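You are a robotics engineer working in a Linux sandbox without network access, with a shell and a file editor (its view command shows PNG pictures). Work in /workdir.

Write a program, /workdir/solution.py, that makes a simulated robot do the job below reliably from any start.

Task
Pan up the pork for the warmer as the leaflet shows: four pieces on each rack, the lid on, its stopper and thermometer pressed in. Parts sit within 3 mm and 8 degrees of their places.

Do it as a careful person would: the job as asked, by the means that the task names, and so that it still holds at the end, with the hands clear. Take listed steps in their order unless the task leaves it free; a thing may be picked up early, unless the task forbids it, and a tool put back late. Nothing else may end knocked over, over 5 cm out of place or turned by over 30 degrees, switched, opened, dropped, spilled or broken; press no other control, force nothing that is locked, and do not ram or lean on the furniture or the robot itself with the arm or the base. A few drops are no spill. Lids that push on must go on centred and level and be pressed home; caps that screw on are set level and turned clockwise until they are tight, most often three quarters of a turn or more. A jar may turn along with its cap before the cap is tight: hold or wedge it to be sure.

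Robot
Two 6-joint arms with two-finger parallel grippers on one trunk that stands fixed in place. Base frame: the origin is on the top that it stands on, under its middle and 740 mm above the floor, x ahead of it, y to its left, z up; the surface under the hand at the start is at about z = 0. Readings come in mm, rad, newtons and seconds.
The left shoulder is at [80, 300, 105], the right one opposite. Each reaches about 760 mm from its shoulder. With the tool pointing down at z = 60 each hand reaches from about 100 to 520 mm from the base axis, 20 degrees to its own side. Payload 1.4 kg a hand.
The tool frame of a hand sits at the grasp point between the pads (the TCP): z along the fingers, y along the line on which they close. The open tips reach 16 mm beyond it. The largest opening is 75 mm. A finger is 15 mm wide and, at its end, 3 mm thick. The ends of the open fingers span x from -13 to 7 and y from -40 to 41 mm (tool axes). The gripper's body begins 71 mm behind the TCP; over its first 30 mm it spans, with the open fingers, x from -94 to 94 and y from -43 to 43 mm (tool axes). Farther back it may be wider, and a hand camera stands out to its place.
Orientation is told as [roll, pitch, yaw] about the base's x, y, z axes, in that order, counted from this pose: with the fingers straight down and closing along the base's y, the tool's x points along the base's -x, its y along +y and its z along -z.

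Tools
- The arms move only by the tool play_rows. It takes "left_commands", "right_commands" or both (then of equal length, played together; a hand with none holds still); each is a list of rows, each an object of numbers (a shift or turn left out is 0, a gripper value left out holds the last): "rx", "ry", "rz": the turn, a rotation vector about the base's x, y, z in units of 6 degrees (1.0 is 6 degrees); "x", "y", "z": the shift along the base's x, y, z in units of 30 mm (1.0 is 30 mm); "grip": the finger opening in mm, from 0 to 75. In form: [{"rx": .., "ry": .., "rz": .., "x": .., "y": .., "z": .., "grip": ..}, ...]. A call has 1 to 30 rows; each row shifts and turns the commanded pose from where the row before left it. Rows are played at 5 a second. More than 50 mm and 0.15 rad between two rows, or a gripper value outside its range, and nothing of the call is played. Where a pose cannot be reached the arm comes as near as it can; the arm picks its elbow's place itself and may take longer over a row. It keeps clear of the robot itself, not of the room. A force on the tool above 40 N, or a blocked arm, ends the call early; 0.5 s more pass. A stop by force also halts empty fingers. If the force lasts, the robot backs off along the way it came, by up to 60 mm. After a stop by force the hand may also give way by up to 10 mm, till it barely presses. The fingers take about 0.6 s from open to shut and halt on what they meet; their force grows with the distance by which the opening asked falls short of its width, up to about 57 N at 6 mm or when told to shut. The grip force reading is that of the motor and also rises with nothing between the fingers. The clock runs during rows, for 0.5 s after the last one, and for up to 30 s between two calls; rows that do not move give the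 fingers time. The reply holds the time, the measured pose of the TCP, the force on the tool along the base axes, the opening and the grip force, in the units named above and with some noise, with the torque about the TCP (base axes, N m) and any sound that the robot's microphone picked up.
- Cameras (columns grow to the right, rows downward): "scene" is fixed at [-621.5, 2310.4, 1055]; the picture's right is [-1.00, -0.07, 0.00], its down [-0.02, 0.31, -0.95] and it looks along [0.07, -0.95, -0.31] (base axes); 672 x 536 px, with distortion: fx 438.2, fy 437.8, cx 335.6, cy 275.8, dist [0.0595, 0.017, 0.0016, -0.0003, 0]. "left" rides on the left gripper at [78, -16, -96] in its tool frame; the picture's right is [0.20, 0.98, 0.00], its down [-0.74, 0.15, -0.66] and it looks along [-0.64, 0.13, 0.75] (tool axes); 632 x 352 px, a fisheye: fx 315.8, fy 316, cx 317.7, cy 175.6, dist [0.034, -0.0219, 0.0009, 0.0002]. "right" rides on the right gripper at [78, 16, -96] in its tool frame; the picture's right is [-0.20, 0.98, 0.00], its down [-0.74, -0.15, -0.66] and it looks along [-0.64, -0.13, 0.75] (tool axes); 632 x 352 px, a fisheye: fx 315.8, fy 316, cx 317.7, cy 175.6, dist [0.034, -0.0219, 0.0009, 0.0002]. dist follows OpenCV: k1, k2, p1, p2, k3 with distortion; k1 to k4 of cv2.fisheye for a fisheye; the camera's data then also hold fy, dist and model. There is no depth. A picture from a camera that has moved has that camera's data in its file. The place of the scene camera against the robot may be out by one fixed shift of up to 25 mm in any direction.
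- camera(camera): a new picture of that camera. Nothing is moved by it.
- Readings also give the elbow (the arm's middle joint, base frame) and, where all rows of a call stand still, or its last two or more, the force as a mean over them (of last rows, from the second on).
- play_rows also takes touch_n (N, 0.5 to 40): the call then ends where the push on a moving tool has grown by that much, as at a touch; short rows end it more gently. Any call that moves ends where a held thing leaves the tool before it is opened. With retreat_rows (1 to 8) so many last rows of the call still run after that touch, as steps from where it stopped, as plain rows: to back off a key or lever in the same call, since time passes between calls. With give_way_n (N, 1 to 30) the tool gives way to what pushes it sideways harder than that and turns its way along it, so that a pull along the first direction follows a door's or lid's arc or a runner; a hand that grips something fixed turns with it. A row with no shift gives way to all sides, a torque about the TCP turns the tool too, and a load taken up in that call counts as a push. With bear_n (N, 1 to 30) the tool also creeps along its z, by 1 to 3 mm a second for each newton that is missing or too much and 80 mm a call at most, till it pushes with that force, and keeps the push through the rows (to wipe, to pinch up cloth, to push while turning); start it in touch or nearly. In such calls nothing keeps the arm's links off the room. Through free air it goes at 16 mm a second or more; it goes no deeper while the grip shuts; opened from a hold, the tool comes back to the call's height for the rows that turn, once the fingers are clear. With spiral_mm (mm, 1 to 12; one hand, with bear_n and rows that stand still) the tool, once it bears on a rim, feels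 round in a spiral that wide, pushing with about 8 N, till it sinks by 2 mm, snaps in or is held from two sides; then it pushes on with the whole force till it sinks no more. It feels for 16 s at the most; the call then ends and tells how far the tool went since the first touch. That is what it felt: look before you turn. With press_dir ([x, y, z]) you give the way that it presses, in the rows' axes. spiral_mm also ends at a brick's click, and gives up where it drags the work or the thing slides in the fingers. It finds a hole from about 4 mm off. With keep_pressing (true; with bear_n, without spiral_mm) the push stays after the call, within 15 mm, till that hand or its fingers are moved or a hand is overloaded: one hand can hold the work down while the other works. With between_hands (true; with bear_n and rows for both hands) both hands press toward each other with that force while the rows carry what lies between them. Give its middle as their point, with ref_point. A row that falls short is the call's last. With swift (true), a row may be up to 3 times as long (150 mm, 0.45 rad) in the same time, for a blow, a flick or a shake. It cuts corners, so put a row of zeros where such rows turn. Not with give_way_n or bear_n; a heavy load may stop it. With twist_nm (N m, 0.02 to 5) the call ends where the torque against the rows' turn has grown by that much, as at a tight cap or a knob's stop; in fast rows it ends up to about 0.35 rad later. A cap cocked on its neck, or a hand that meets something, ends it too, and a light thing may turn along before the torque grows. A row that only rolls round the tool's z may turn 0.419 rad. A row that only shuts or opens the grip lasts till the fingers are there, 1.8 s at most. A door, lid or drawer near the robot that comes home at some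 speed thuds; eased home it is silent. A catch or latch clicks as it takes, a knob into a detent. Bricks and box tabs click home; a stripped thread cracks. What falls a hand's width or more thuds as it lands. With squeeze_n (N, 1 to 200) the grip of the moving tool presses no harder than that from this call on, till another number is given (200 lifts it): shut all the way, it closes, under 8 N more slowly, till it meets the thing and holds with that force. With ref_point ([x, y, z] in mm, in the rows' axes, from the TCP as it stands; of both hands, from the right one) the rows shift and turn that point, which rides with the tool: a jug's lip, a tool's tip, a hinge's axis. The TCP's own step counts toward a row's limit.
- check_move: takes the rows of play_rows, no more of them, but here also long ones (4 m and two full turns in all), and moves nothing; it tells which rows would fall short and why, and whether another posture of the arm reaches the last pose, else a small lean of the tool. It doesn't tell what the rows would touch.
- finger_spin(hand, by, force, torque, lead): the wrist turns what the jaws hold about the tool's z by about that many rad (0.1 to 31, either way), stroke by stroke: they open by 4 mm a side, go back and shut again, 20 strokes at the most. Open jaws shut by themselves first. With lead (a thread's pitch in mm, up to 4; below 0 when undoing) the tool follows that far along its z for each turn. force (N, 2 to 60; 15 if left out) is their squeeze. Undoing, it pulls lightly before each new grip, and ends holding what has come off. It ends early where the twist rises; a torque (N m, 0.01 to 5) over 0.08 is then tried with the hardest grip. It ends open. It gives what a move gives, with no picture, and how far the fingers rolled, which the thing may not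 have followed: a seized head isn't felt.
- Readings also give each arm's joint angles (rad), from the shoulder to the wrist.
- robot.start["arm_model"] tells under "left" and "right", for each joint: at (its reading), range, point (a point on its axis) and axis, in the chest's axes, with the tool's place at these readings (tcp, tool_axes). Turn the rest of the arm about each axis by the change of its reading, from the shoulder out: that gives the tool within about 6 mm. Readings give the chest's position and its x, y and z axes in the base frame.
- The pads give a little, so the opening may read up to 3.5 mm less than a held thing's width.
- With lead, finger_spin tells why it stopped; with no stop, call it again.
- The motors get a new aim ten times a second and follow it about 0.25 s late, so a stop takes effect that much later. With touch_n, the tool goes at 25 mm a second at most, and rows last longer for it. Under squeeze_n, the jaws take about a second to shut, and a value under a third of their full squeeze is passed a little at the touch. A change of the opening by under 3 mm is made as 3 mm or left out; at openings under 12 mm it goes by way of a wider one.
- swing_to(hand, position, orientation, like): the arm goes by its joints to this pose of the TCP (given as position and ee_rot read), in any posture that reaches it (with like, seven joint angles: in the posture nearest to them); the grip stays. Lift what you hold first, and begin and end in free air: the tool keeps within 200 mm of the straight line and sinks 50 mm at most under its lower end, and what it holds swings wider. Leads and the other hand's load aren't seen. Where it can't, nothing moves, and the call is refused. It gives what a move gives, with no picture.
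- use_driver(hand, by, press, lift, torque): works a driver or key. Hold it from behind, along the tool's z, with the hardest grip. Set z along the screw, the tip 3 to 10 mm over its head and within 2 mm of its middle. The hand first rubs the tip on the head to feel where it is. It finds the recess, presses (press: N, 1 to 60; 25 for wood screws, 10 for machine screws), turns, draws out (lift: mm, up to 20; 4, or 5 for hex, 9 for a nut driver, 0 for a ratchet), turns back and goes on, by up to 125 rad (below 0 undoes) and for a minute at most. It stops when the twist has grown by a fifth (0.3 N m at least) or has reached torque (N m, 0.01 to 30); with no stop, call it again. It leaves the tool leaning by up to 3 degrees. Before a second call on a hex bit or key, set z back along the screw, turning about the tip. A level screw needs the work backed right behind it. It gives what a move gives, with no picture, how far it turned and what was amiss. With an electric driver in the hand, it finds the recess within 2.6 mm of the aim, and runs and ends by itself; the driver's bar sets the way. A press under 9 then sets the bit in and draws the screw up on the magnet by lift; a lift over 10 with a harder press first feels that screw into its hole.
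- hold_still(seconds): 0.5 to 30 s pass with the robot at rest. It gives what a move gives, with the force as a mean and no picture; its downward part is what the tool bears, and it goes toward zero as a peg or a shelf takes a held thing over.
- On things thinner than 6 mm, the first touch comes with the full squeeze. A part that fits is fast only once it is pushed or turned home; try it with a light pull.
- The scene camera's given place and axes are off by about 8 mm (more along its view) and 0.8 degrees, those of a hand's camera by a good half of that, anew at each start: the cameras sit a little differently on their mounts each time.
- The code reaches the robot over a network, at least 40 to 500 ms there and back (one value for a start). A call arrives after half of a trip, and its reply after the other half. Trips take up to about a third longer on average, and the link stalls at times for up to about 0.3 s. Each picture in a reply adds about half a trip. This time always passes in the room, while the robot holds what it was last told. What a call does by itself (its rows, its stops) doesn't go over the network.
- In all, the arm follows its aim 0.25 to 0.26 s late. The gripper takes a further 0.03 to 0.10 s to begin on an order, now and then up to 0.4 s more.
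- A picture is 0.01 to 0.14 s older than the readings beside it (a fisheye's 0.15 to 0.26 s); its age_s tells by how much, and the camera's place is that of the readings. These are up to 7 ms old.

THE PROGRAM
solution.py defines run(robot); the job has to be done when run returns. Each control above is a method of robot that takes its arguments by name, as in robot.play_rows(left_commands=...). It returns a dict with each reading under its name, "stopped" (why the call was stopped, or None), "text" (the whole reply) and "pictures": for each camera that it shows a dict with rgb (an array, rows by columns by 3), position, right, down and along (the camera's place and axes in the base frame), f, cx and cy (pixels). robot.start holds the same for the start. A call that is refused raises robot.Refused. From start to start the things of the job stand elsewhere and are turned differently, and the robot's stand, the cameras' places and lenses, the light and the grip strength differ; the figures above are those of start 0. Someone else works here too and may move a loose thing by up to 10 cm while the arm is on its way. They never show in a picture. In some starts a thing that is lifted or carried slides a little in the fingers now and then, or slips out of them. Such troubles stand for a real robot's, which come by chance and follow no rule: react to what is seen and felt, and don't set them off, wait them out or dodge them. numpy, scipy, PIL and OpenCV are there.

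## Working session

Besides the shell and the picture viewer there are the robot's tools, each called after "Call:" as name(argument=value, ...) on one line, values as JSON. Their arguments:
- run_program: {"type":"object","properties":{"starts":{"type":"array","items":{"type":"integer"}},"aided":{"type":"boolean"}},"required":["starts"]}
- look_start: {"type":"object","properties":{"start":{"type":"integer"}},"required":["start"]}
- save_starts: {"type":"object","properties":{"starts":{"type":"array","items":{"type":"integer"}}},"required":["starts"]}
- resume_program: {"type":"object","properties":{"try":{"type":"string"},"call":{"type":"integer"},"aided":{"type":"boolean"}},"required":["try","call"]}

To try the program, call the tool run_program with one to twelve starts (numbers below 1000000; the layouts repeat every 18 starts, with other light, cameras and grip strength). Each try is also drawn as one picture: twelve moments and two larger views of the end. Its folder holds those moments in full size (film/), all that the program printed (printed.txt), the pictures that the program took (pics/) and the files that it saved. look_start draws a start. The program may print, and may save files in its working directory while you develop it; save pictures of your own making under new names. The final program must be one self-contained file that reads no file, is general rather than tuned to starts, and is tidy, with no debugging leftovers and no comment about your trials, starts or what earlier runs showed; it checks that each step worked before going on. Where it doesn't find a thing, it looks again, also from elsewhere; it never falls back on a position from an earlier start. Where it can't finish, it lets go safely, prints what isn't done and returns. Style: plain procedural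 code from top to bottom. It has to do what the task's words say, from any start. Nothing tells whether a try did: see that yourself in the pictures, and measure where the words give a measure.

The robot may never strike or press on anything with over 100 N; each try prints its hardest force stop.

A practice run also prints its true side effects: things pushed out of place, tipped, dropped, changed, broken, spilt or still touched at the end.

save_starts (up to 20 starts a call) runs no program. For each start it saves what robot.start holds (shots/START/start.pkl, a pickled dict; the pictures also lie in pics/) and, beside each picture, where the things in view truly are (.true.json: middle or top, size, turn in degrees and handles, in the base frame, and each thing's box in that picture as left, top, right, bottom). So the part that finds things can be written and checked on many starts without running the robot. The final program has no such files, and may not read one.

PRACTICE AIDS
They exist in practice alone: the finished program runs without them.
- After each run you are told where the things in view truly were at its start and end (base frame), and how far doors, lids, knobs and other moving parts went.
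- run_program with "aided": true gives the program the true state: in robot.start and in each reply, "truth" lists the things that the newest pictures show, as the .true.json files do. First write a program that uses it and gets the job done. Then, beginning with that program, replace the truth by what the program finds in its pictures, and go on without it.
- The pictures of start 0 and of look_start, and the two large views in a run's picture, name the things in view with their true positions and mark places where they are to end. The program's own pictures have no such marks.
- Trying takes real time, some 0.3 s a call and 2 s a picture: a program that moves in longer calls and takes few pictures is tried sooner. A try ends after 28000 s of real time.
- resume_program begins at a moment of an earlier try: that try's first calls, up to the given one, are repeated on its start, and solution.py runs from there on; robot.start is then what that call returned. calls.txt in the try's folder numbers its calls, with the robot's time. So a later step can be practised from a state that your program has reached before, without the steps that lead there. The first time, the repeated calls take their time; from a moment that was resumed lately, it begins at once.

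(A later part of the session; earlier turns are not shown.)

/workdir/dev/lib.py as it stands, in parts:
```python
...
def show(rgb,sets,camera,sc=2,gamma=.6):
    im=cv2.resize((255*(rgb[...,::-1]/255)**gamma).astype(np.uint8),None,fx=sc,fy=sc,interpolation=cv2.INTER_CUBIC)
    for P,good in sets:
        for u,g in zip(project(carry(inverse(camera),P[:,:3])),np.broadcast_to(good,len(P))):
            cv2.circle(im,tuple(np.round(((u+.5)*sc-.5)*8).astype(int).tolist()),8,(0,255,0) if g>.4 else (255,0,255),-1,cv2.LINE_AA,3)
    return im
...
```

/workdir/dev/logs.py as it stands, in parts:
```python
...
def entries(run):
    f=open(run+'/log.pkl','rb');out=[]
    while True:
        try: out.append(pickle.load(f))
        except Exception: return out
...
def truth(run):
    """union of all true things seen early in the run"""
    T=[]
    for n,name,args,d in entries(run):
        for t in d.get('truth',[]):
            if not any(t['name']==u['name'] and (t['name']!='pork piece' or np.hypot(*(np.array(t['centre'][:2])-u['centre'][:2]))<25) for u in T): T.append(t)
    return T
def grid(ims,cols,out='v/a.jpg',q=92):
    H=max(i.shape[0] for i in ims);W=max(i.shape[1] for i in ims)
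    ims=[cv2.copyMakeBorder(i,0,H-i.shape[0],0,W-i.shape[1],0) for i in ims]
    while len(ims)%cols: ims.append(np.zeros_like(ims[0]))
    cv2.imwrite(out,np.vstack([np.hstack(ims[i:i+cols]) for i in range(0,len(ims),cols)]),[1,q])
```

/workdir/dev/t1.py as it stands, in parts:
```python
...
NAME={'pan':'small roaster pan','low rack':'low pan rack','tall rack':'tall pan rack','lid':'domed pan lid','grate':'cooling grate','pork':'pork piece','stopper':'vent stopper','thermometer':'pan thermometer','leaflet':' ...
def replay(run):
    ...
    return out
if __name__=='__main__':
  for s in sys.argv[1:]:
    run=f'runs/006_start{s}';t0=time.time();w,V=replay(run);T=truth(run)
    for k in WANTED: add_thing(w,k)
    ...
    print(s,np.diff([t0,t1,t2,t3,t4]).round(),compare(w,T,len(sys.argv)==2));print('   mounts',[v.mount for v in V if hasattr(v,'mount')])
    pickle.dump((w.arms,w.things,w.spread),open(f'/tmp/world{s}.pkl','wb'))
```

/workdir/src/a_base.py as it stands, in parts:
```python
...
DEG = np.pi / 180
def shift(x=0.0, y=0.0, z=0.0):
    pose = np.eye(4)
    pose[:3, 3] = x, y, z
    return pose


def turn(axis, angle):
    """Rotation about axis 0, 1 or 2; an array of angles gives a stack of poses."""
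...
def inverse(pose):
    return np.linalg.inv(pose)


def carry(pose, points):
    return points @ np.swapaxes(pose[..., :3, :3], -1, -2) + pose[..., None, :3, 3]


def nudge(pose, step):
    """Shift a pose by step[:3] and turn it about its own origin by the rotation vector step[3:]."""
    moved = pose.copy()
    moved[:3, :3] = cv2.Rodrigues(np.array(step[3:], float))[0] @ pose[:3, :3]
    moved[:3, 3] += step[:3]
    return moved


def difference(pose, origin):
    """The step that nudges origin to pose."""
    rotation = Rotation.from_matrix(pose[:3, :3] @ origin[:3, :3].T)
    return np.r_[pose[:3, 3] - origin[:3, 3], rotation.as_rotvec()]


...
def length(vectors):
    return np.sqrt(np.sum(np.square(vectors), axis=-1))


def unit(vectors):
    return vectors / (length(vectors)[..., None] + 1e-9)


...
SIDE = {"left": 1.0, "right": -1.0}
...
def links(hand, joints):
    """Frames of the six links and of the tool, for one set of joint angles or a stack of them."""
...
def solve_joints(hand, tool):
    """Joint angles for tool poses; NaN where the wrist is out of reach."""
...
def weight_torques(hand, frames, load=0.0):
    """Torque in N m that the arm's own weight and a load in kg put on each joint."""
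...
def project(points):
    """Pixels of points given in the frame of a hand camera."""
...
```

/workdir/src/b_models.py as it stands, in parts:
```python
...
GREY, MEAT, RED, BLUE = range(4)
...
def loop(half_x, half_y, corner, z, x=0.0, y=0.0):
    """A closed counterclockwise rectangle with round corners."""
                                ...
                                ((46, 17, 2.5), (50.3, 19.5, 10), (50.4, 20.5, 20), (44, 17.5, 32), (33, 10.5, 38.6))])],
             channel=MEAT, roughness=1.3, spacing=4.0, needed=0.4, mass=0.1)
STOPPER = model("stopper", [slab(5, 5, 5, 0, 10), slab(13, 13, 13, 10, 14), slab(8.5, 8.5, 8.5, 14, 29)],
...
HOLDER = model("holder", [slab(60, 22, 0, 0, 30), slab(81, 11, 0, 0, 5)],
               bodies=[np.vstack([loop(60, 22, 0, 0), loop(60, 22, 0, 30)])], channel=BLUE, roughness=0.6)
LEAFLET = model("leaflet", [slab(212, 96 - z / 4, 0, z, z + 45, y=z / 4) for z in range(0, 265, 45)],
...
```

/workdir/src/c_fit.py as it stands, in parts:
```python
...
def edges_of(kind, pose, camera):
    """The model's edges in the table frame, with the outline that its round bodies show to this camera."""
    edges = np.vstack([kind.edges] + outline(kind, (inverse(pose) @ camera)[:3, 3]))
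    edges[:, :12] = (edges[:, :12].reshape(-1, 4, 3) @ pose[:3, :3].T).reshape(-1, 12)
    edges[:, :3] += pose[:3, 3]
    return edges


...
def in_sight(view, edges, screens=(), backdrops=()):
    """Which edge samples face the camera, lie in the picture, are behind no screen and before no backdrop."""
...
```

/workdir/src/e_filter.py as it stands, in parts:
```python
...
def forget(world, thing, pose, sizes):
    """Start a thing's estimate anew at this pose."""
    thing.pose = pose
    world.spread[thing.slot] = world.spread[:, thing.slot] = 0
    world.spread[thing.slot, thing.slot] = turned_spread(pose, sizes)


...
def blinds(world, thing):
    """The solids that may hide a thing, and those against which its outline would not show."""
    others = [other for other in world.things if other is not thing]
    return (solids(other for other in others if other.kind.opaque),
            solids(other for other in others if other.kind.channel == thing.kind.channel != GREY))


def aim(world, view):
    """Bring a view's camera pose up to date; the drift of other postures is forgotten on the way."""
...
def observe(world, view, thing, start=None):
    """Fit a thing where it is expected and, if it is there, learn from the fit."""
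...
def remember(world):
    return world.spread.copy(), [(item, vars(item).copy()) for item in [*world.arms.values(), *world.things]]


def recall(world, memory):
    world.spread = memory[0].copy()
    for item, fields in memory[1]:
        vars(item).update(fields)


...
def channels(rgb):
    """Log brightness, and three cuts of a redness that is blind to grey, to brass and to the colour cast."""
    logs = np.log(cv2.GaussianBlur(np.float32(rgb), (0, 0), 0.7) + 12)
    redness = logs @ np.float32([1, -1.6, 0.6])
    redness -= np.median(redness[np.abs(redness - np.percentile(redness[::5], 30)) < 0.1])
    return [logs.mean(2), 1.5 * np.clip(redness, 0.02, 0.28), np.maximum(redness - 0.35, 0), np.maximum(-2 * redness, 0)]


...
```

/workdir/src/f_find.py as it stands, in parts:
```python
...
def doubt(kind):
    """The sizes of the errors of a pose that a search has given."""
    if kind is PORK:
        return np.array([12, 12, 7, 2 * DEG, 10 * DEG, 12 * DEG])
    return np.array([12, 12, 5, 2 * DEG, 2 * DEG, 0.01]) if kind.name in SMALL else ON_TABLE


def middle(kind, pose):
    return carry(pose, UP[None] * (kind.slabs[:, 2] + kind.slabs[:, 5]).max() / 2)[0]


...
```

View /workdir/v/a.jpg

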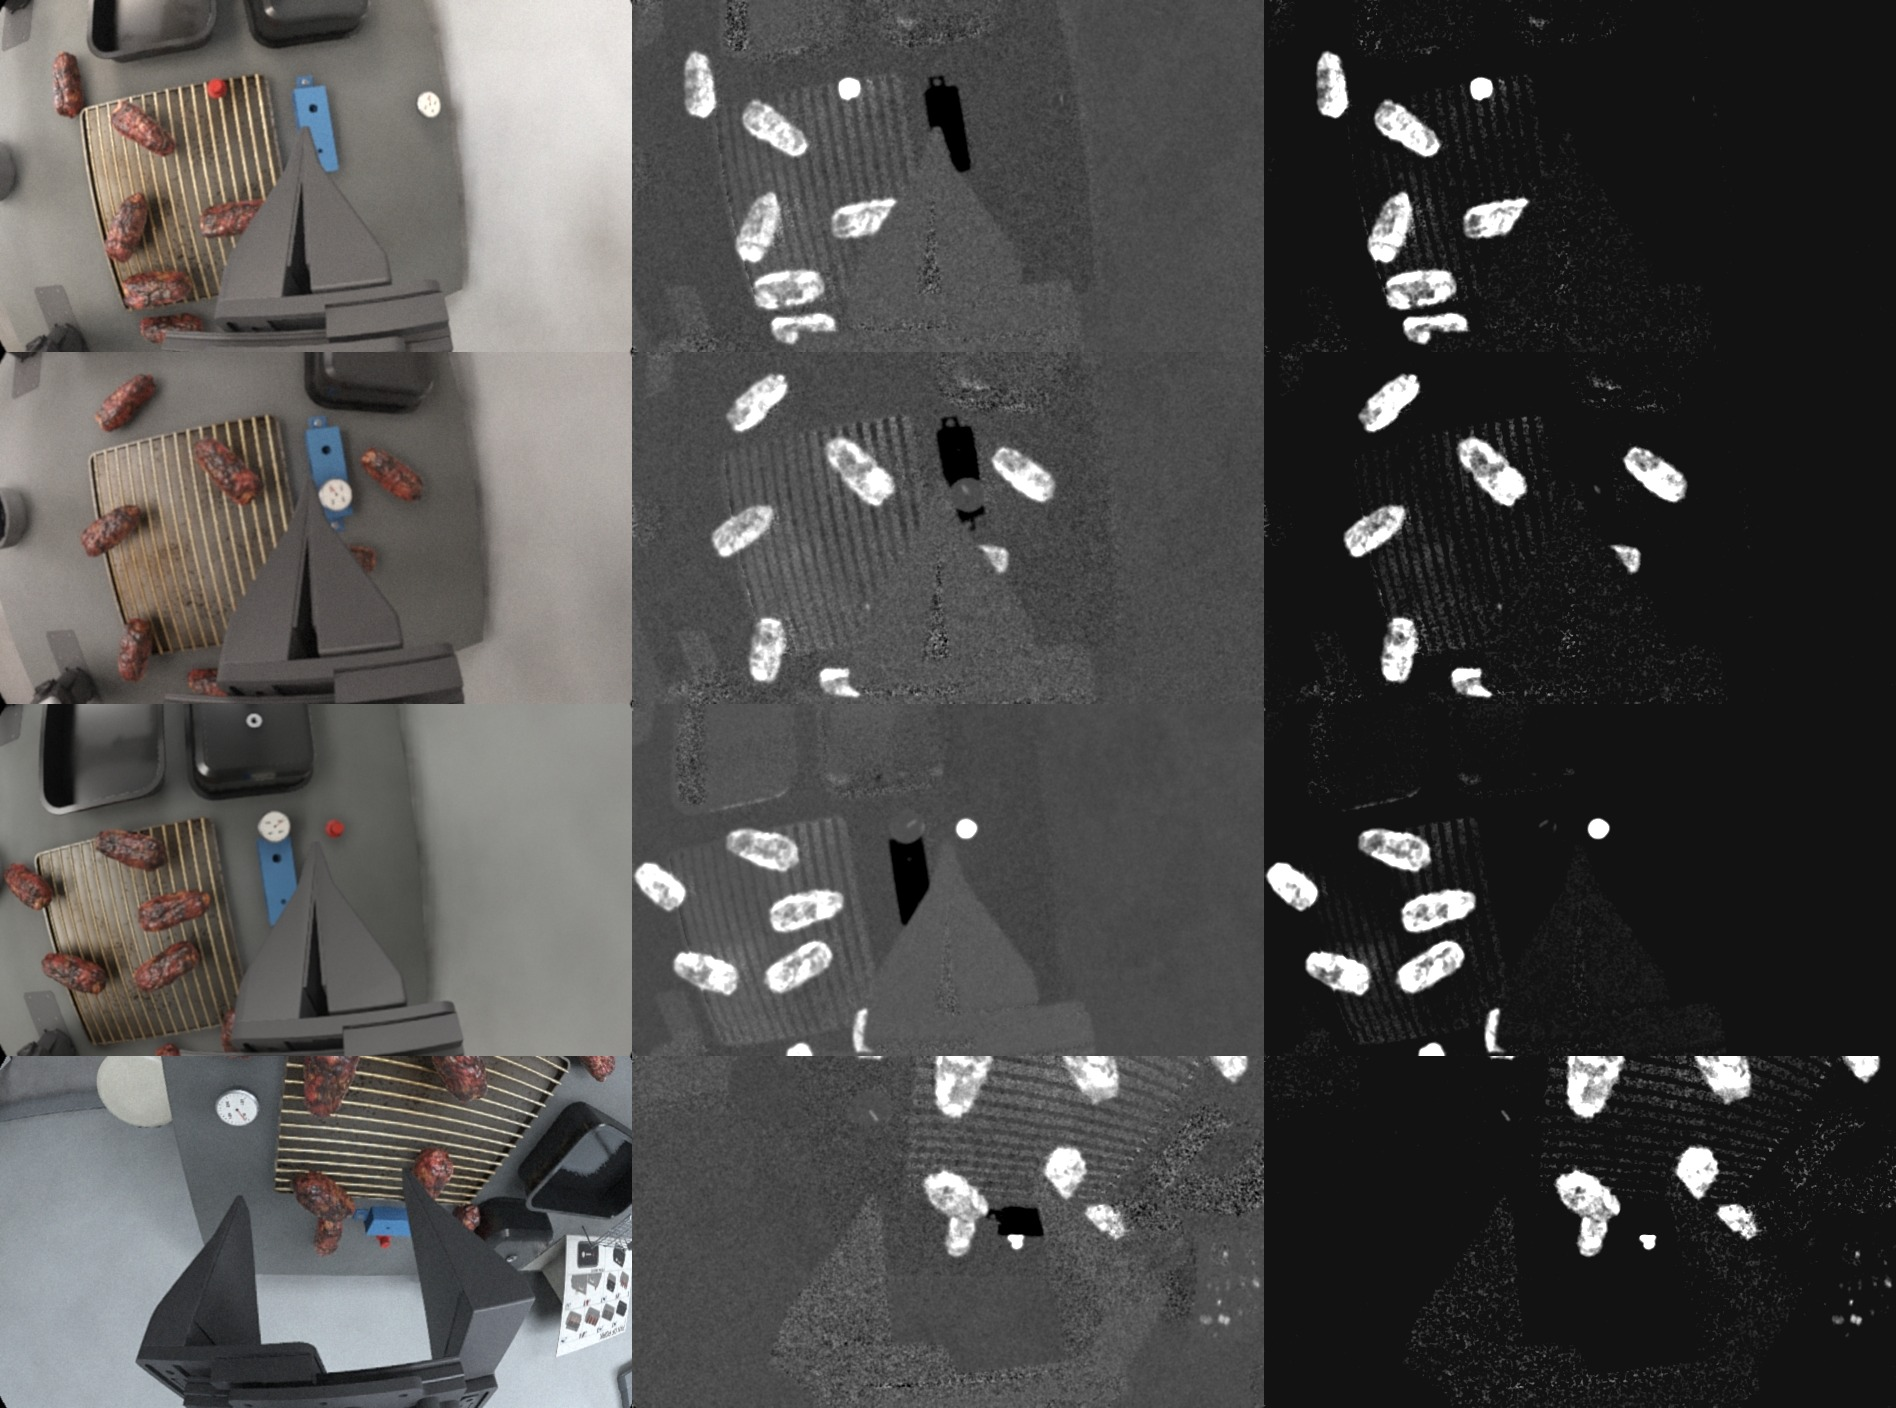

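```bash
cd /workdir; cat > dev/t5.py <<'E'
from t1 import *
def load(s):
    run=f'runs/006_start{s}';w,V=replay(run);T=truth(run)
    arms,things,w.spread=pickle.load(open(f'/tmp/world{s}.pkl','rb'))
    for h in arms: vars(w.arms[h]).update(vars(arms[h]))
    K={k.name:k for k in WANTED}
    for t in things: t.kind=K[t.kind.name]
    w.things=things
    A=[];B=[]
    for t in w.things:
        if t.pose is not None and t.kind in(PAN,GRATE,LOW_RACK,TALL_RACK,LID): A.append(t.pose[:2,3]);B.append([u for u in T if u['name']==NAME[t.kind.name]][0]['centre'][:2])
    A=np.array(A);B=np.array(B);a=A-A.mean(0);b=B-B.mean(0);th=np.arctan2((a[:,0]*b[:,1]-a[:,1]*b[:,0]).sum(),(a*b).sum());G=shift(*B.mean(0))@turn(2,th)@shift(*-A.mean(0))
    return w,V,T,G
def red(rgb,sig):
    logs = np.log(cv2.GaussianBlur(np.float32(rgb), (0, 0), sig) + 12)
    r = logs @ np.float32([1, -1.6, 0.6]);return r-np.median(r[np.abs(r - np.percentile(r[::5], 30)) < 0.1])
if __name__=='__main__':
  opts={'old':lambda rgb:1.5*np.clip(red(rgb,.7),.02,.28),
   'a':lambda rgb:4*np.clip(red(rgb,1.),.07,.2),
   'b':lambda rgb:cv2.GaussianBlur(cv2.medianBlur(5*np.clip(red(rgb,.7),.08,.18),5),(0,0),.7),
   'c':lambda rgb:cv2.GaussianBlur(cv2.medianBlur(4*np.clip(red(rgb,.7),.08,.24),5),(0,0),.7)}
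  R={k:[] for k in opts};S={k:[] for k in opts}
  for s in (0,2,3,5,14,17):
    w,V,T,G=load(s);P=[t for t in w.things if t.kind is PORK];U=[u for u in T if 'pork' in u['name']]
    if s==0: print([u['size'] for u in U])
    for t,u in zip(P,U): forget(w,t,inverse(G)@shift(*u['centre'][:2],u['centre'][2]-20)@turn(2,u['yaw']*DEG),doubt(PORK))
    m=remember(w)
    for k,f in opts.items():
        for v in V: v.images[1]=f(v.rgb)
        for t,u in zip(P,U):
            if u['tilt']>2: continue
            recall(w,m);p0=t.pose.copy();t.kind.needed=.25
            fs=[observe(w,v,t) for v in sorted(V,key=lambda v:length(v.camera[:3,3]-t.pose[:3,3])) if length(v.camera[:3,3]-t.pose[:3,3])<680]
            S[k]+=[f.score for f in fs if f.share>.5];d=difference(t.pose,p0);R[k].append(np.r_[p0[:3,:3].T@d[:3],d[5]/DEG])
  for k in opts: print(k,np.percentile(S[k],[5,25,50,75]),np.mean(R[k],0),np.std(R[k],0),np.abs(R[k]).max(0))
E
OMP_NUM_THREADS=1 python3 dev/t5.py
```

```text
[[101.0, 44.0, 40.0], [101.0, 44.0, 40.0], [101.0, 44.0, 40.0], [101.0, 44.0, 40.0], [101.0, 44.0, 40.0], [101.0, 44.0, 40.0], [101.0, 44.0, 40.0], [101.0, 44.0, 40.0]]
old [0.32 0.41 0.48 0.56] [-0.93  0.24  0.8   0.19] [1.2  1.   1.22 1.12] [3.68 2.48 3.94 2.53]
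a [0.39 0.48 0.56 0.66] [-1.03  0.26  0.53  0.21] [1.32 1.12 1.23 1.09] [3.91 2.87 3.52 2.85]
b [0.39 0.49 0.57 0.68] [-1.01  0.3   0.49  0.2 ] [1.24 1.04 1.16 1.08] [3.7  2.6  3.48 2.62]
c [0.41 0.5  0.57 0.68] [-1.    0.25  0.07  0.17] [1.18 1.   1.22 1.07] [3.7  2.3  3.03 2.49]
```

```bash
cd /workdir; python3 - <<'E'
import re
s=open('src/e_filter.py').read()
s=s.replace("""    return [logs.mean(2), 1.5 * np.clip(redness, 0.02, 0.28), np.maximum(redness - 0.35, 0), np.maximum(-2 * redness, 0)]""",
"""    meat = cv2.GaussianBlur(cv2.medianBlur(4 * np.clip(redness, 0.08, 0.24), 5), (0, 0), 0.7)
    return [logs.mean(2), meat, np.maximum(redness - 0.35, 0), np.clip(-3 * redness, 0.1, 0.7)]""")
open('src/e_filter.py','w').write(s)
s=open('src/b_models.py').read()
s=s.replace("spacing=4.0, needed=0.4, mass=0.1","spacing=4.0, needed=0.35, mass=0.1")
open('src/b_models.py','w').write(s)
E
cat > dev/t6.py <<'E'
from t5 import *
ims=[]
for s in (2,5):
    w,V,T,G=load(s);t=[t for t in w.things if t.kind is HOLDER][0]
    for v in V:
        aim(w,v);e=edges_of(t.kind,t.pose,v.camera);k=in_sight(v,e)
        if k.mean()>.8 and length(v.camera[:3,3]-t.pose[:3,3])<520:
            im=show(v.rgb,[(e[k],1)],v.camera,5,.8);c=(project(carry(inverse(v.camera),t.pose[None,:3,3]))[0]*5).astype(int)
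            ims.append(cv2.getRectSubPix(im,(470,470),tuple(map(float,c))))
grid(ims[:8],4)
E
python3 dev/t6.py
```

```text
(no output)
```

View /workdir/v/a.jpg

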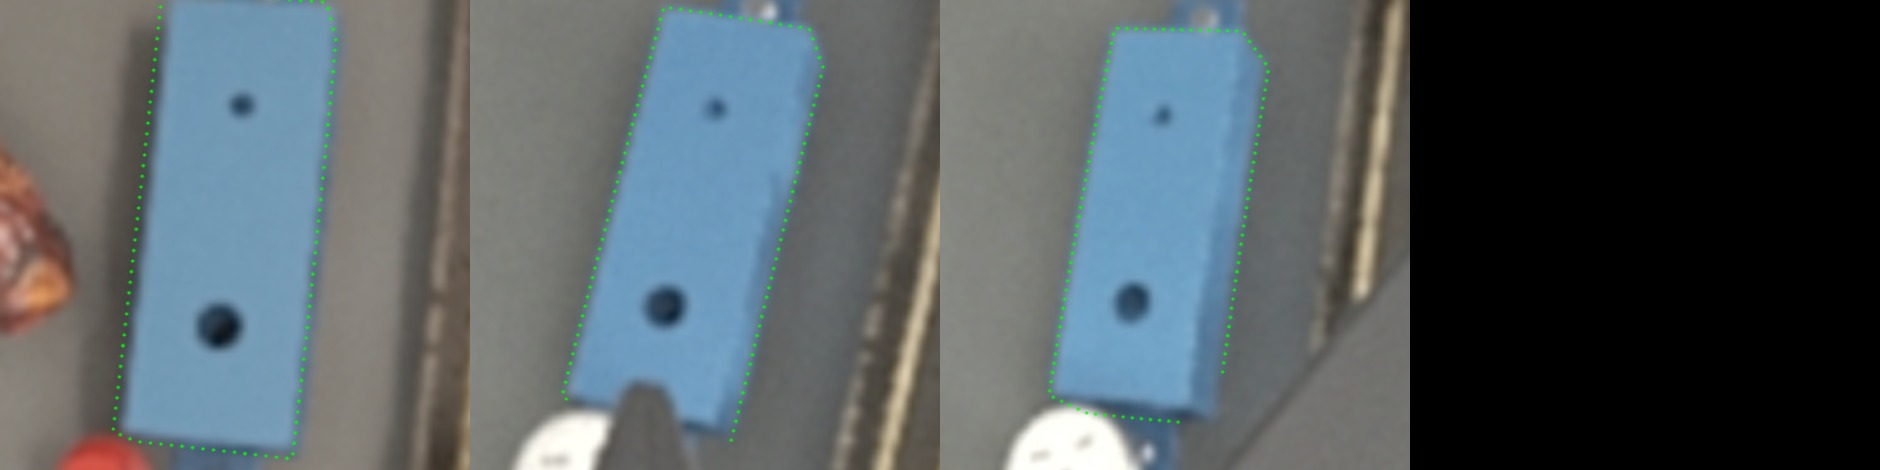

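```bash
cd /workdir; python3 - <<'E'
s=open('src/b_models.py').read()
s=s.replace("bodies=[np.vstack([loop(60, 22, 0, 0), loop(60, 22, 0, 30)])], channel=BLUE, roughness=0.6)","bodies=[np.vstack([loop(58.5, 20.5, 0, z) for z in (0, 30)])], channel=BLUE, roughness=1.0, needed=0.35)")
open('src/b_models.py','w').write(s)
E
cat > dev/c1.py <<'E'
from lib import *
import sys
RU=np.array([30,30,30,6*DEG,6*DEG,6*DEG])
def track(run):
    L=entries(run);d=L[0][3];J=lambda d,h:np.delete(d[h+'_joint angles'],2)
    cmd={h:links(h,J(d,h))[6] for h in SIDE};out=[];prev=d
    for n,name,a,d in L[1:]:
        if name=='play_rows':
            for h in SIDE:
                if h+'_commands' in a:
                    Q=[solve_joints(h,cmd[h])]
                    for r in a[h+'_commands']:
                        cmd[h]=nudge(cmd[h],np.array([r.get(k,0) for k in ('x','y','z','rx','ry','rz')])*RU);Q.append(solve_joints(h,cmd[h]))
                    out.append(Record(n=n,h=h,q0=J(prev,h),q=J(d,h),Q=np.array(Q),d=d,a=a))
        if 'left_position' in d: prev=d
    return out
if __name__=='__main__':
  for run in sys.argv[1:]:
    for o in track(run):
        if o.h=='left': print(o.n,len(o.Q),'cmd step',((o.Q[-1]-o.Q[0])*1000).round(),'lag',((o.q-o.Q[-1])*1000).round(),'tau',weight_torques(o.h,links(o.h,o.q)).round(1),o.d['stopped'])
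E
python3 dev/c1.py runs/006_start1 runs/006_start2; ls runs/00[2-5]*; cat dev/e2.py | head -60
```

```text
1 7 cmd step [  -0. -650.  163.   23.    3.   -7.] lag [-2.  6. -4. -5. -3. -2.] tau [ 0.   3.1  4.7  0.6  0.  -0. ] None
34 26 cmd step [-1418.     4.  -105.     8.  -380.  1889.] lag [ -2.   8. -11.   7.  -0.  -6.] tau [ 0.   3.   4.5  0.7  0.2 -0. ] None
37 7 cmd step [ 117.  680. -664.  -28. -388.   19.] lag [ -5. -13.  13.   6.   3.  -6.] tau [ 0.   8.2  4.5  0.6  0.3 -0. ] None
40 13 cmd step [ 792. -870. 1067.   12. -109.  -15.] lag [ -6.  13. -16.  10.   0. -10.] tau [0.  1.8 4.7 0.4 0.4 0. ] None
43 7 cmd step [-193.  374. -377. -102.  -94.   11.] lag [ -5.   3. -14.  28.   3. -17.] tau [ 0.   4.7  4.8  0.5  0.4 -0. ] None
46 11 cmd step [ 994.  415. -614.   96.  494.   -4.] lag [ -2.  10. -18.   5.  -6.  -3.] tau [0.  7.8 4.5 0.7 0.2 0. ] None
49 6 cmd step [   4. -305.  501. -184. -387.   -1.] lag [-3.  5.  4.  0.  4. -2.] tau [0.  5.7 4.9 0.6 0.3 0. ] None
52 18 cmd step [    5.  -392.   424.   217.   864. -1899.] lag [  3.  12. -14.   2.  -6.   2.] tau [0.  2.5 4.8 0.4 0.  0. ] None
55 23 cmd step [  902.  -321.   279.   -14.  1031. -1895.] lag [  7.   9. -12.  16.  -4.  22.] tau [ 0.   0.   4.7  0.4 -0.4  0. ] None
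58 11 cmd step [-1012.   413.  -302.   -19.   -96.   -20.] lag [ 1. -6.  1. -0.  1. -7.] tau [ 0.   3.1  4.8  0.3 -0.4 -0. ] None
61 12 cmd step [-795.  107. -210.   14. -307.  421.] lag [ 7. -5.  7.  0.  6.  0.] tau [ 0.   3.9  4.7  0.4 -0.3 -0. ] None
64 19 cmd step [-707. -203.    3.   -8. -634. 1495.] lag [ 8.  2. -1. -0. 12.  1.] tau [ 0.   2.2  4.6  0.7 -0.   0. ] None
1 7 cmd step [  -0. -650.  130.   53.    1.   -9.] lag [-7. -2.  6. -9. -3. -3.] tau [ 0.   3.1  4.7  0.6  0.  -0. ] None
34 26 cmd step [-1409.    -3.  -101.     3.  -374.  1895.] lag [ 2. -6. 15. -7.  5. -1.] tau [ 0.   2.9  4.5  0.7  0.2 -0. ] None
37 7 cmd step [ 101.  716. -729.   12. -400.    8.] lag [ 1. -9.  7.  2. 10.  3.] tau [ 0.   8.3  4.4  0.6  0.3 -0. ] None
40 13 cmd step [ 793. -906. 1132.  -16. -108.  -17.] lag [-7.  2. -4.  8.  3. -7.] tau [ 0.   1.6  4.7  0.4  0.4 -0. ] None
43 7 cmd step [-188.  391. -398. -102.  -92.   15.] lag [ 3.  0. -5.  3.  4.  4.] tau [0.  4.8 4.8 0.5 0.4 0. ] None
46 11 cmd step [ 993.  396. -591.   95.  500.   -5.] lag [-2. -7.  6. -6. -3.  4.] tau [0.  7.6 4.6 0.7 0.2 0. ] None
49 6 cmd step [   5. -288.  483. -186. -393.   -3.] lag [ -4.  13. -18.  20.   6.  -2.] tau [ 0.   5.9  4.9  0.6  0.3 -0. ] None
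52 18 cmd step [    8.  -403.   446.   209.   867. -1895.] lag [ 1.  0. -5. -3. -4.  4.] tau [ 0.   2.4  4.8  0.4  0.  -0. ] None
55 23 cmd step [  896.  -317.   275.   -21.  1038. -1902.] lag [-7. -4.  1. -8. -9. -3.] tau [ 0.   0.   4.7  0.4 -0.4  0. ] None
58 11 cmd step [-1001.   414.  -316.    12.  -100.     1.] lag [ 3. -6.  8.  2.  2.  3.] tau [ 0.   3.1  4.7  0.3 -0.4  0. ] None
61 12 cmd step [-804.  107. -210.   -3. -311.  405.] lag [ 0. -5.  8. -5.  6. -7.] tau [ 0.   3.9  4.7  0.4 -0.3  0. ] None
64 19 cmd step [-699. -212.   15.   -9. -628. 1505.] lag [ 6. -4.  5. -3. 11.  1.] tau [ 0.   2.1  4.6  0.7 -0.  -0. ] None
runs/002_start4:
calls.txt
film
film.png
pics
printed.txt
solution.py

runs/003_start4:
calls.txt
film
film.png
log.pkl
pics
printed.txt
solution.py

runs/004_start11:
calls.txt
film
film.png
log.pkl
pics
printed.txt
solution.py

runs/004_start4:
calls.txt
film
film.png
log.pkl
pics
printed.txt
solution.py

runs/005_start4:
calls.txt
film
film.png
log.pkl
pics
printed.txt
solution.py
def run(robot):
    keep('start',robot.start)
    T={t['name']:np.array(t['centre']) for t in robot.start['truth']}
    swing(robot,'left',(400,300,230),toolR(0,20))
    swing(robot,'right',(300,-400,230),toolR(-20,20))
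    rng=np.random.default_rng(1)
    V=[]
    while len(V)<45:
        v=randview('left',rng,T['leaflet'],250,560,zmin=150,ok=lambda p,R,c:p[1]>100)
        if v: V.append(v)
    V=tour('left',V,ik('left',(400,300,230),toolR(0,20)))
    for v in V: shot(robot,'left',*v)
    # the right gripper from several sides
    shot(robot,'left',(300,300,230),toolR(0,20))
    v=viewpose('left',(330,130,300),(330,-150,290),off=(0,-0.3))
    for t,roll in((40,0),(40,90),(40,-90),(90,0),(90,90),(90,-90)):
        R=toolR(0,t)@rv([0,0,np.radians(roll)])
        swing(robot,'right',np.array([330,-200,300])+R@[30,0,90],R)
        shot(robot,'left',*v)
    dump()
if __name__=='__main__':
    v=viewpose('left',(330,130,300),(330,-150,290),off=(0,-0.3));print(v)
    for t,roll in((40,0),(40,90),(40,-90),(90,0),(90,90),(90,-90)):
        R=toolR(0,t)@rv([0,0,np.radians(roll)])
        print(margin('right',np.array([330,-200,300])+R@[30,0,90],R))
```

```bash
cd /workdir; cat dev/e3.py; head -c 5000 runs/005_start4/printed.txt
```

```text
def run(robot):
    keep('start',robot.start)
    T={t['name']:np.array(t['centre']) for t in robot.start['truth']}
    swing(robot,'left',(400,300,230),toolR(0,20))
    swing(robot,'right',(300,-400,230),toolR(-20,20))
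    rng=np.random.default_rng(1)
    for h,items in(('left',[('small roaster pan',14,220,380,170),('domed pan lid',12,170,330,170),('low pan rack',8,170,300,130),('tall pan rack',10,170,300,160),('pork piece',0,0,0,0),('leaflet',6,250,400,170)]),
                   ('right',[('small roaster pan',8,250,450,190),('cooling grate',14,170,330,110),('vent stopper',5,140,230,100),('pan thermometer',5,140,230,90)])):
        V=[]
        for name,n,lo,hi,zm in items:
            for _ in range(n):
                t=T[name]+([*rng.uniform(-100,100,2),20] if name=='cooling grate' else 0)
                v=randview(h,rng,t,lo,hi,zmin=zm,n=60000,ok=lambda p,R,c:(p[1]>50 if h=='left' else p[1]<150))
                if v: V.append(v)
        V=tour(h,V,ik(h,(400,300*SIDE[h],230),toolR(0,20)))
        for v in V:
            shot(robot,h,*v)
        shot(robot,h,(520,300*SIDE[h],280),toolR(0,50))
        for g in(60,44,25,12,5,0):
            play(robot,h,[row(grip=g)]*4);keep('cam',robot.camera(camera=h))
        play(robot,h,[row(grip=75)]*4)
        swing(robot,h,(300,280*SIDE[h],180),toolR(0,20));keep('hold',robot.hold_still(seconds=1))
        if h=='left':
            for ax in range(3):
                for sg in(1,-1):
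                    for _ in range(6):
                        d=np.zeros(3);d[ax]=sg*1.5
                        r=play(robot,h,[row(d),row()]);print(d,r[h+'_position'],r[h+'_ee_rot'],r[h+'_wrist_force'])
            for _ in range(3): r=keep('hold',robot.hold_still(seconds=2));print(r[h+'_position'],r[h+'_ee_rot'])
        swing(robot,h,(250,500*SIDE[h],250),toolR(40*SIDE[h],30))
    dump()
[1.5 0.  0. ] [301.2, 280.0, 180.6] [0.0, -0.349, 0.002] [0.5, 0.7, 1.0]
[1.5 0.  0. ] [301.9, 279.9, 180.0] [0.0, -0.348, 0.002] [-0.9, -0.2, 0.3]
[1.5 0.  0. ] [302.6, 280.3, 178.8] [0.0, -0.342, 0.003] [0.2, -0.8, 0.7]
[1.5 0.  0. ] [303.6, 279.6, 178.8] [0.0, -0.342, 0.001] [-0.5, 0.6, -1.6]
[1.5 0.  0. ] [305.3, 280.1, 178.8] [0.0, -0.342, 0.003] [0.0, -0.5, -0.7]
[1.5 0.  0. ] [306.9, 280.0, 178.9] [0.0, -0.342, 0.003] [0.1, -0.2, -0.3]
[-1.5  0.   0. ] [306.8, 280.0, 178.9] [0.0, -0.342, 0.003] [-0.4, 0.7, 0.3]
[-1.5  0.   0. ] [306.6, 280.1, 179.4] [0.0, -0.346, 0.003] [0.5, 0.1, 0.2]
[-1.5  0.   0. ] [306.1, 279.8, 181.0] [0.0, -0.35, 0.002] [-0.2, -0.2, -0.3]
[-1.5  0.   0. ] [304.2, 280.0, 180.3] [0.0, -0.35, 0.003] [0.6, 0.0, 0.8]
[-1.5  0.   0. ] [303.4, 279.5, 181.0] [-0.002, -0.352, 0.002] [-0.2, 0.9, 0.7]
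[-1.5  0.   0. ] [301.8, 279.8, 180.1] [0.0, -0.35, 0.003] [1.4, 0.6, 0.4]
[0.  1.5 0. ] [301.6, 280.5, 180.6] [0.0, -0.352, 0.003] [0.1, -0.6, -0.2]
[0.  1.5 0. ] [301.2, 281.9, 180.0] [0.002, -0.351, 0.005] [-0.6, -0.5, -1.7]
[0.  1.5 0. ] [301.5, 284.1, 180.0] [0.004, -0.351, 0.005] [-0.5, -0.1, 0.1]
[0.  1.5 0. ] [301.3, 285.9, 180.1] [0.005, -0.351, 0.005] [1.0, -0.4, 0.1]
[0.  1.5 0. ] [301.3, 286.8, 180.1] [0.005, -0.351, 0.003] [-0.3, -0.1, -0.7]
[0.  1.5 0. ] [301.5, 289.1, 179.9] [0.005, -0.351, 0.005] [0.7, -0.7, -0.4]
[ 0.  -1.5  0. ] [301.3, 288.3, 180.2] [0.005, -0.351, 0.003] [0.6, 0.1, -0.4]
[ 0.  -1.5  0. ] [301.3, 287.4, 180.1] [0.004, -0.351, 0.002] [0.7, 0.1, -0.2]
[ 0.  -1.5  0. ] [301.2, 285.0, 180.4] [0.002, -0.351, 0.0] [0.5, 0.5, 0.1]
[ 0.  -1.5  0. ] [301.0, 282.9, 180.2] [0.0, -0.351, 0.0] [-0.1, 0.8, 0.1]
[ 0.  -1.5  0. ] [301.1, 281.7, 180.3] [0.0, -0.351, 0.002] [-0.3, 0.3, 0.1]
[ 0.  -1.5  0. ] [300.8, 280.4, 180.3] [0.0, -0.351, 0.002] [-0.6, -0.1, 1.1]
[0.  0.  1.5] [300.3, 280.5, 180.1] [-0.001, -0.349, 0.002] [-0.8, -0.7, -0.1]
[0.  0.  1.5] [300.1, 280.0, 181.6] [-0.001, -0.349, 0.002] [-0.4, 0.1, 0.1]
[0.  0.  1.5] [300.0, 280.2, 183.6] [-0.002, -0.351, 0.002] [-0.2, -0.1, -0.2]
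[0.  0.  1.5] [299.7, 279.9, 185.1] [-0.002, -0.351, 0.002] [0.2, 0.3, -0.5]
[0.  0.  1.5] [299.9, 280.3, 186.6] [-0.002, -0.351, 0.002] [-0.3, -0.6, -0.6]
[0.  0.  1.5] [299.8, 280.3, 187.9] [-0.002, -0.351, 0.002] [0.5, 0.3, -0.7]
[ 0.   0.  -1.5] [299.7, 280.4, 188.3] [-0.002, -0.353, 0.003] [0.9, -0.1, -0.4]
[ 0.   0.  -1.5] [299.6, 280.4, 187.4] [-0.002, -0.351, 0.003] [0.1, 0.1, 0.6]
[ 0.   0.  -1.5] [300.1, 280.4, 185.8] [-0.002, -0.351, 0.003] [0.9, -0.3, 1.0]
[ 0.   0.  -1.5] [299.7, 280.1, 184.4] [-0.001, -0.347, 0.002] [-0.6, 0.5, 1.3]
[ 0.   0.  -1.5] [300.3, 280.3, 182.4] [-0.001, -0.347, 0.004] [0.8, -0.1, 0.3]
[ 0.   0.  -1.5] [299.9, 280.5, 180.6] [-0.002, -0.344, 0.004] [0.3, 0.1, -0.9]
[299.8, 280.5, 180.6] [-0.002, -0.344, 0.004]
[299.8, 280.5, 180.5] [-0.002, -0.344, 0.004]
[299.8, 280.5, 180.5] [-0.002, -0.344, 0.004]
```

```bash
cd /workdir; cat > dev/t7.py <<'E'
from t5 import *
ims=[]
for kind in (STOPPER,THERMOMETER):
  got=[]
  for s in (1,2,5,6,9,12,16,17,7):
    w,V,T,G=load(s);t=[t for t in w.things if t.kind is kind][0]
    if s==1: print([u for u in T if u['name']==NAME[kind.name]])
    for v in V:
        aim(w,v);e=edges_of(t.kind,t.pose,v.camera);k=in_sight(v,e,*blinds(w,t));ray=middle(kind,t.pose)-v.camera[:3,3]
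        if k.mean()>.9:
            c=project(carry(inverse(v.camera),middle(kind,t.pose)[None]))[0]
            got.append((length(ray)/np.hypot(*unit(ray)[:2]),v,c,length(ray),unit(ray)[2]))
  got.sort(key=lambda g:g[0])
  for _,v,c,d,z in got[:5]:
    n=int(70*316/d);im=cv2.resize(cv2.getRectSubPix(v.rgb[...,::-1].copy(),(n,n),tuple(map(float,c))),(380,380),interpolation=cv2.INTER_CUBIC);ims.append(im);print(round(d),round(np.arcsin(-z)/DEG),end='; ')
grid(ims,5)
E
python3 dev/t7.py; ls runs/005_start4/pics | wc -l; ls v
```

```text
[{'name': 'vent stopper', 'centre': [507.0, -172.0, 15.0], 'size': [26.0, 26.0, 29.0], 'yaw': -7.0, 'tilt': 0, 'foot_top_z': [0.0, 29.0]}]
339 47; 479 33; 527 29; 568 25; 558 29; [{'name': 'pan thermometer', 'centre': [572.0, 112.0, 19.0], 'size': [42.0, 42.0, 38.0], 'yaw': 47.0, 'tilt': 0, 'foot_top_z': [0.0, 39.0]}]
320 55; 506 31; 519 30; 560 28; 581 25; 194
T.png
a.jpg
b.jpg
lay0.png
lay1.png
leaflet.jpg
leaflet2.jpg
left.jpg
mask.png
right.jpg
sc0.jpg
sc1.jpg
```

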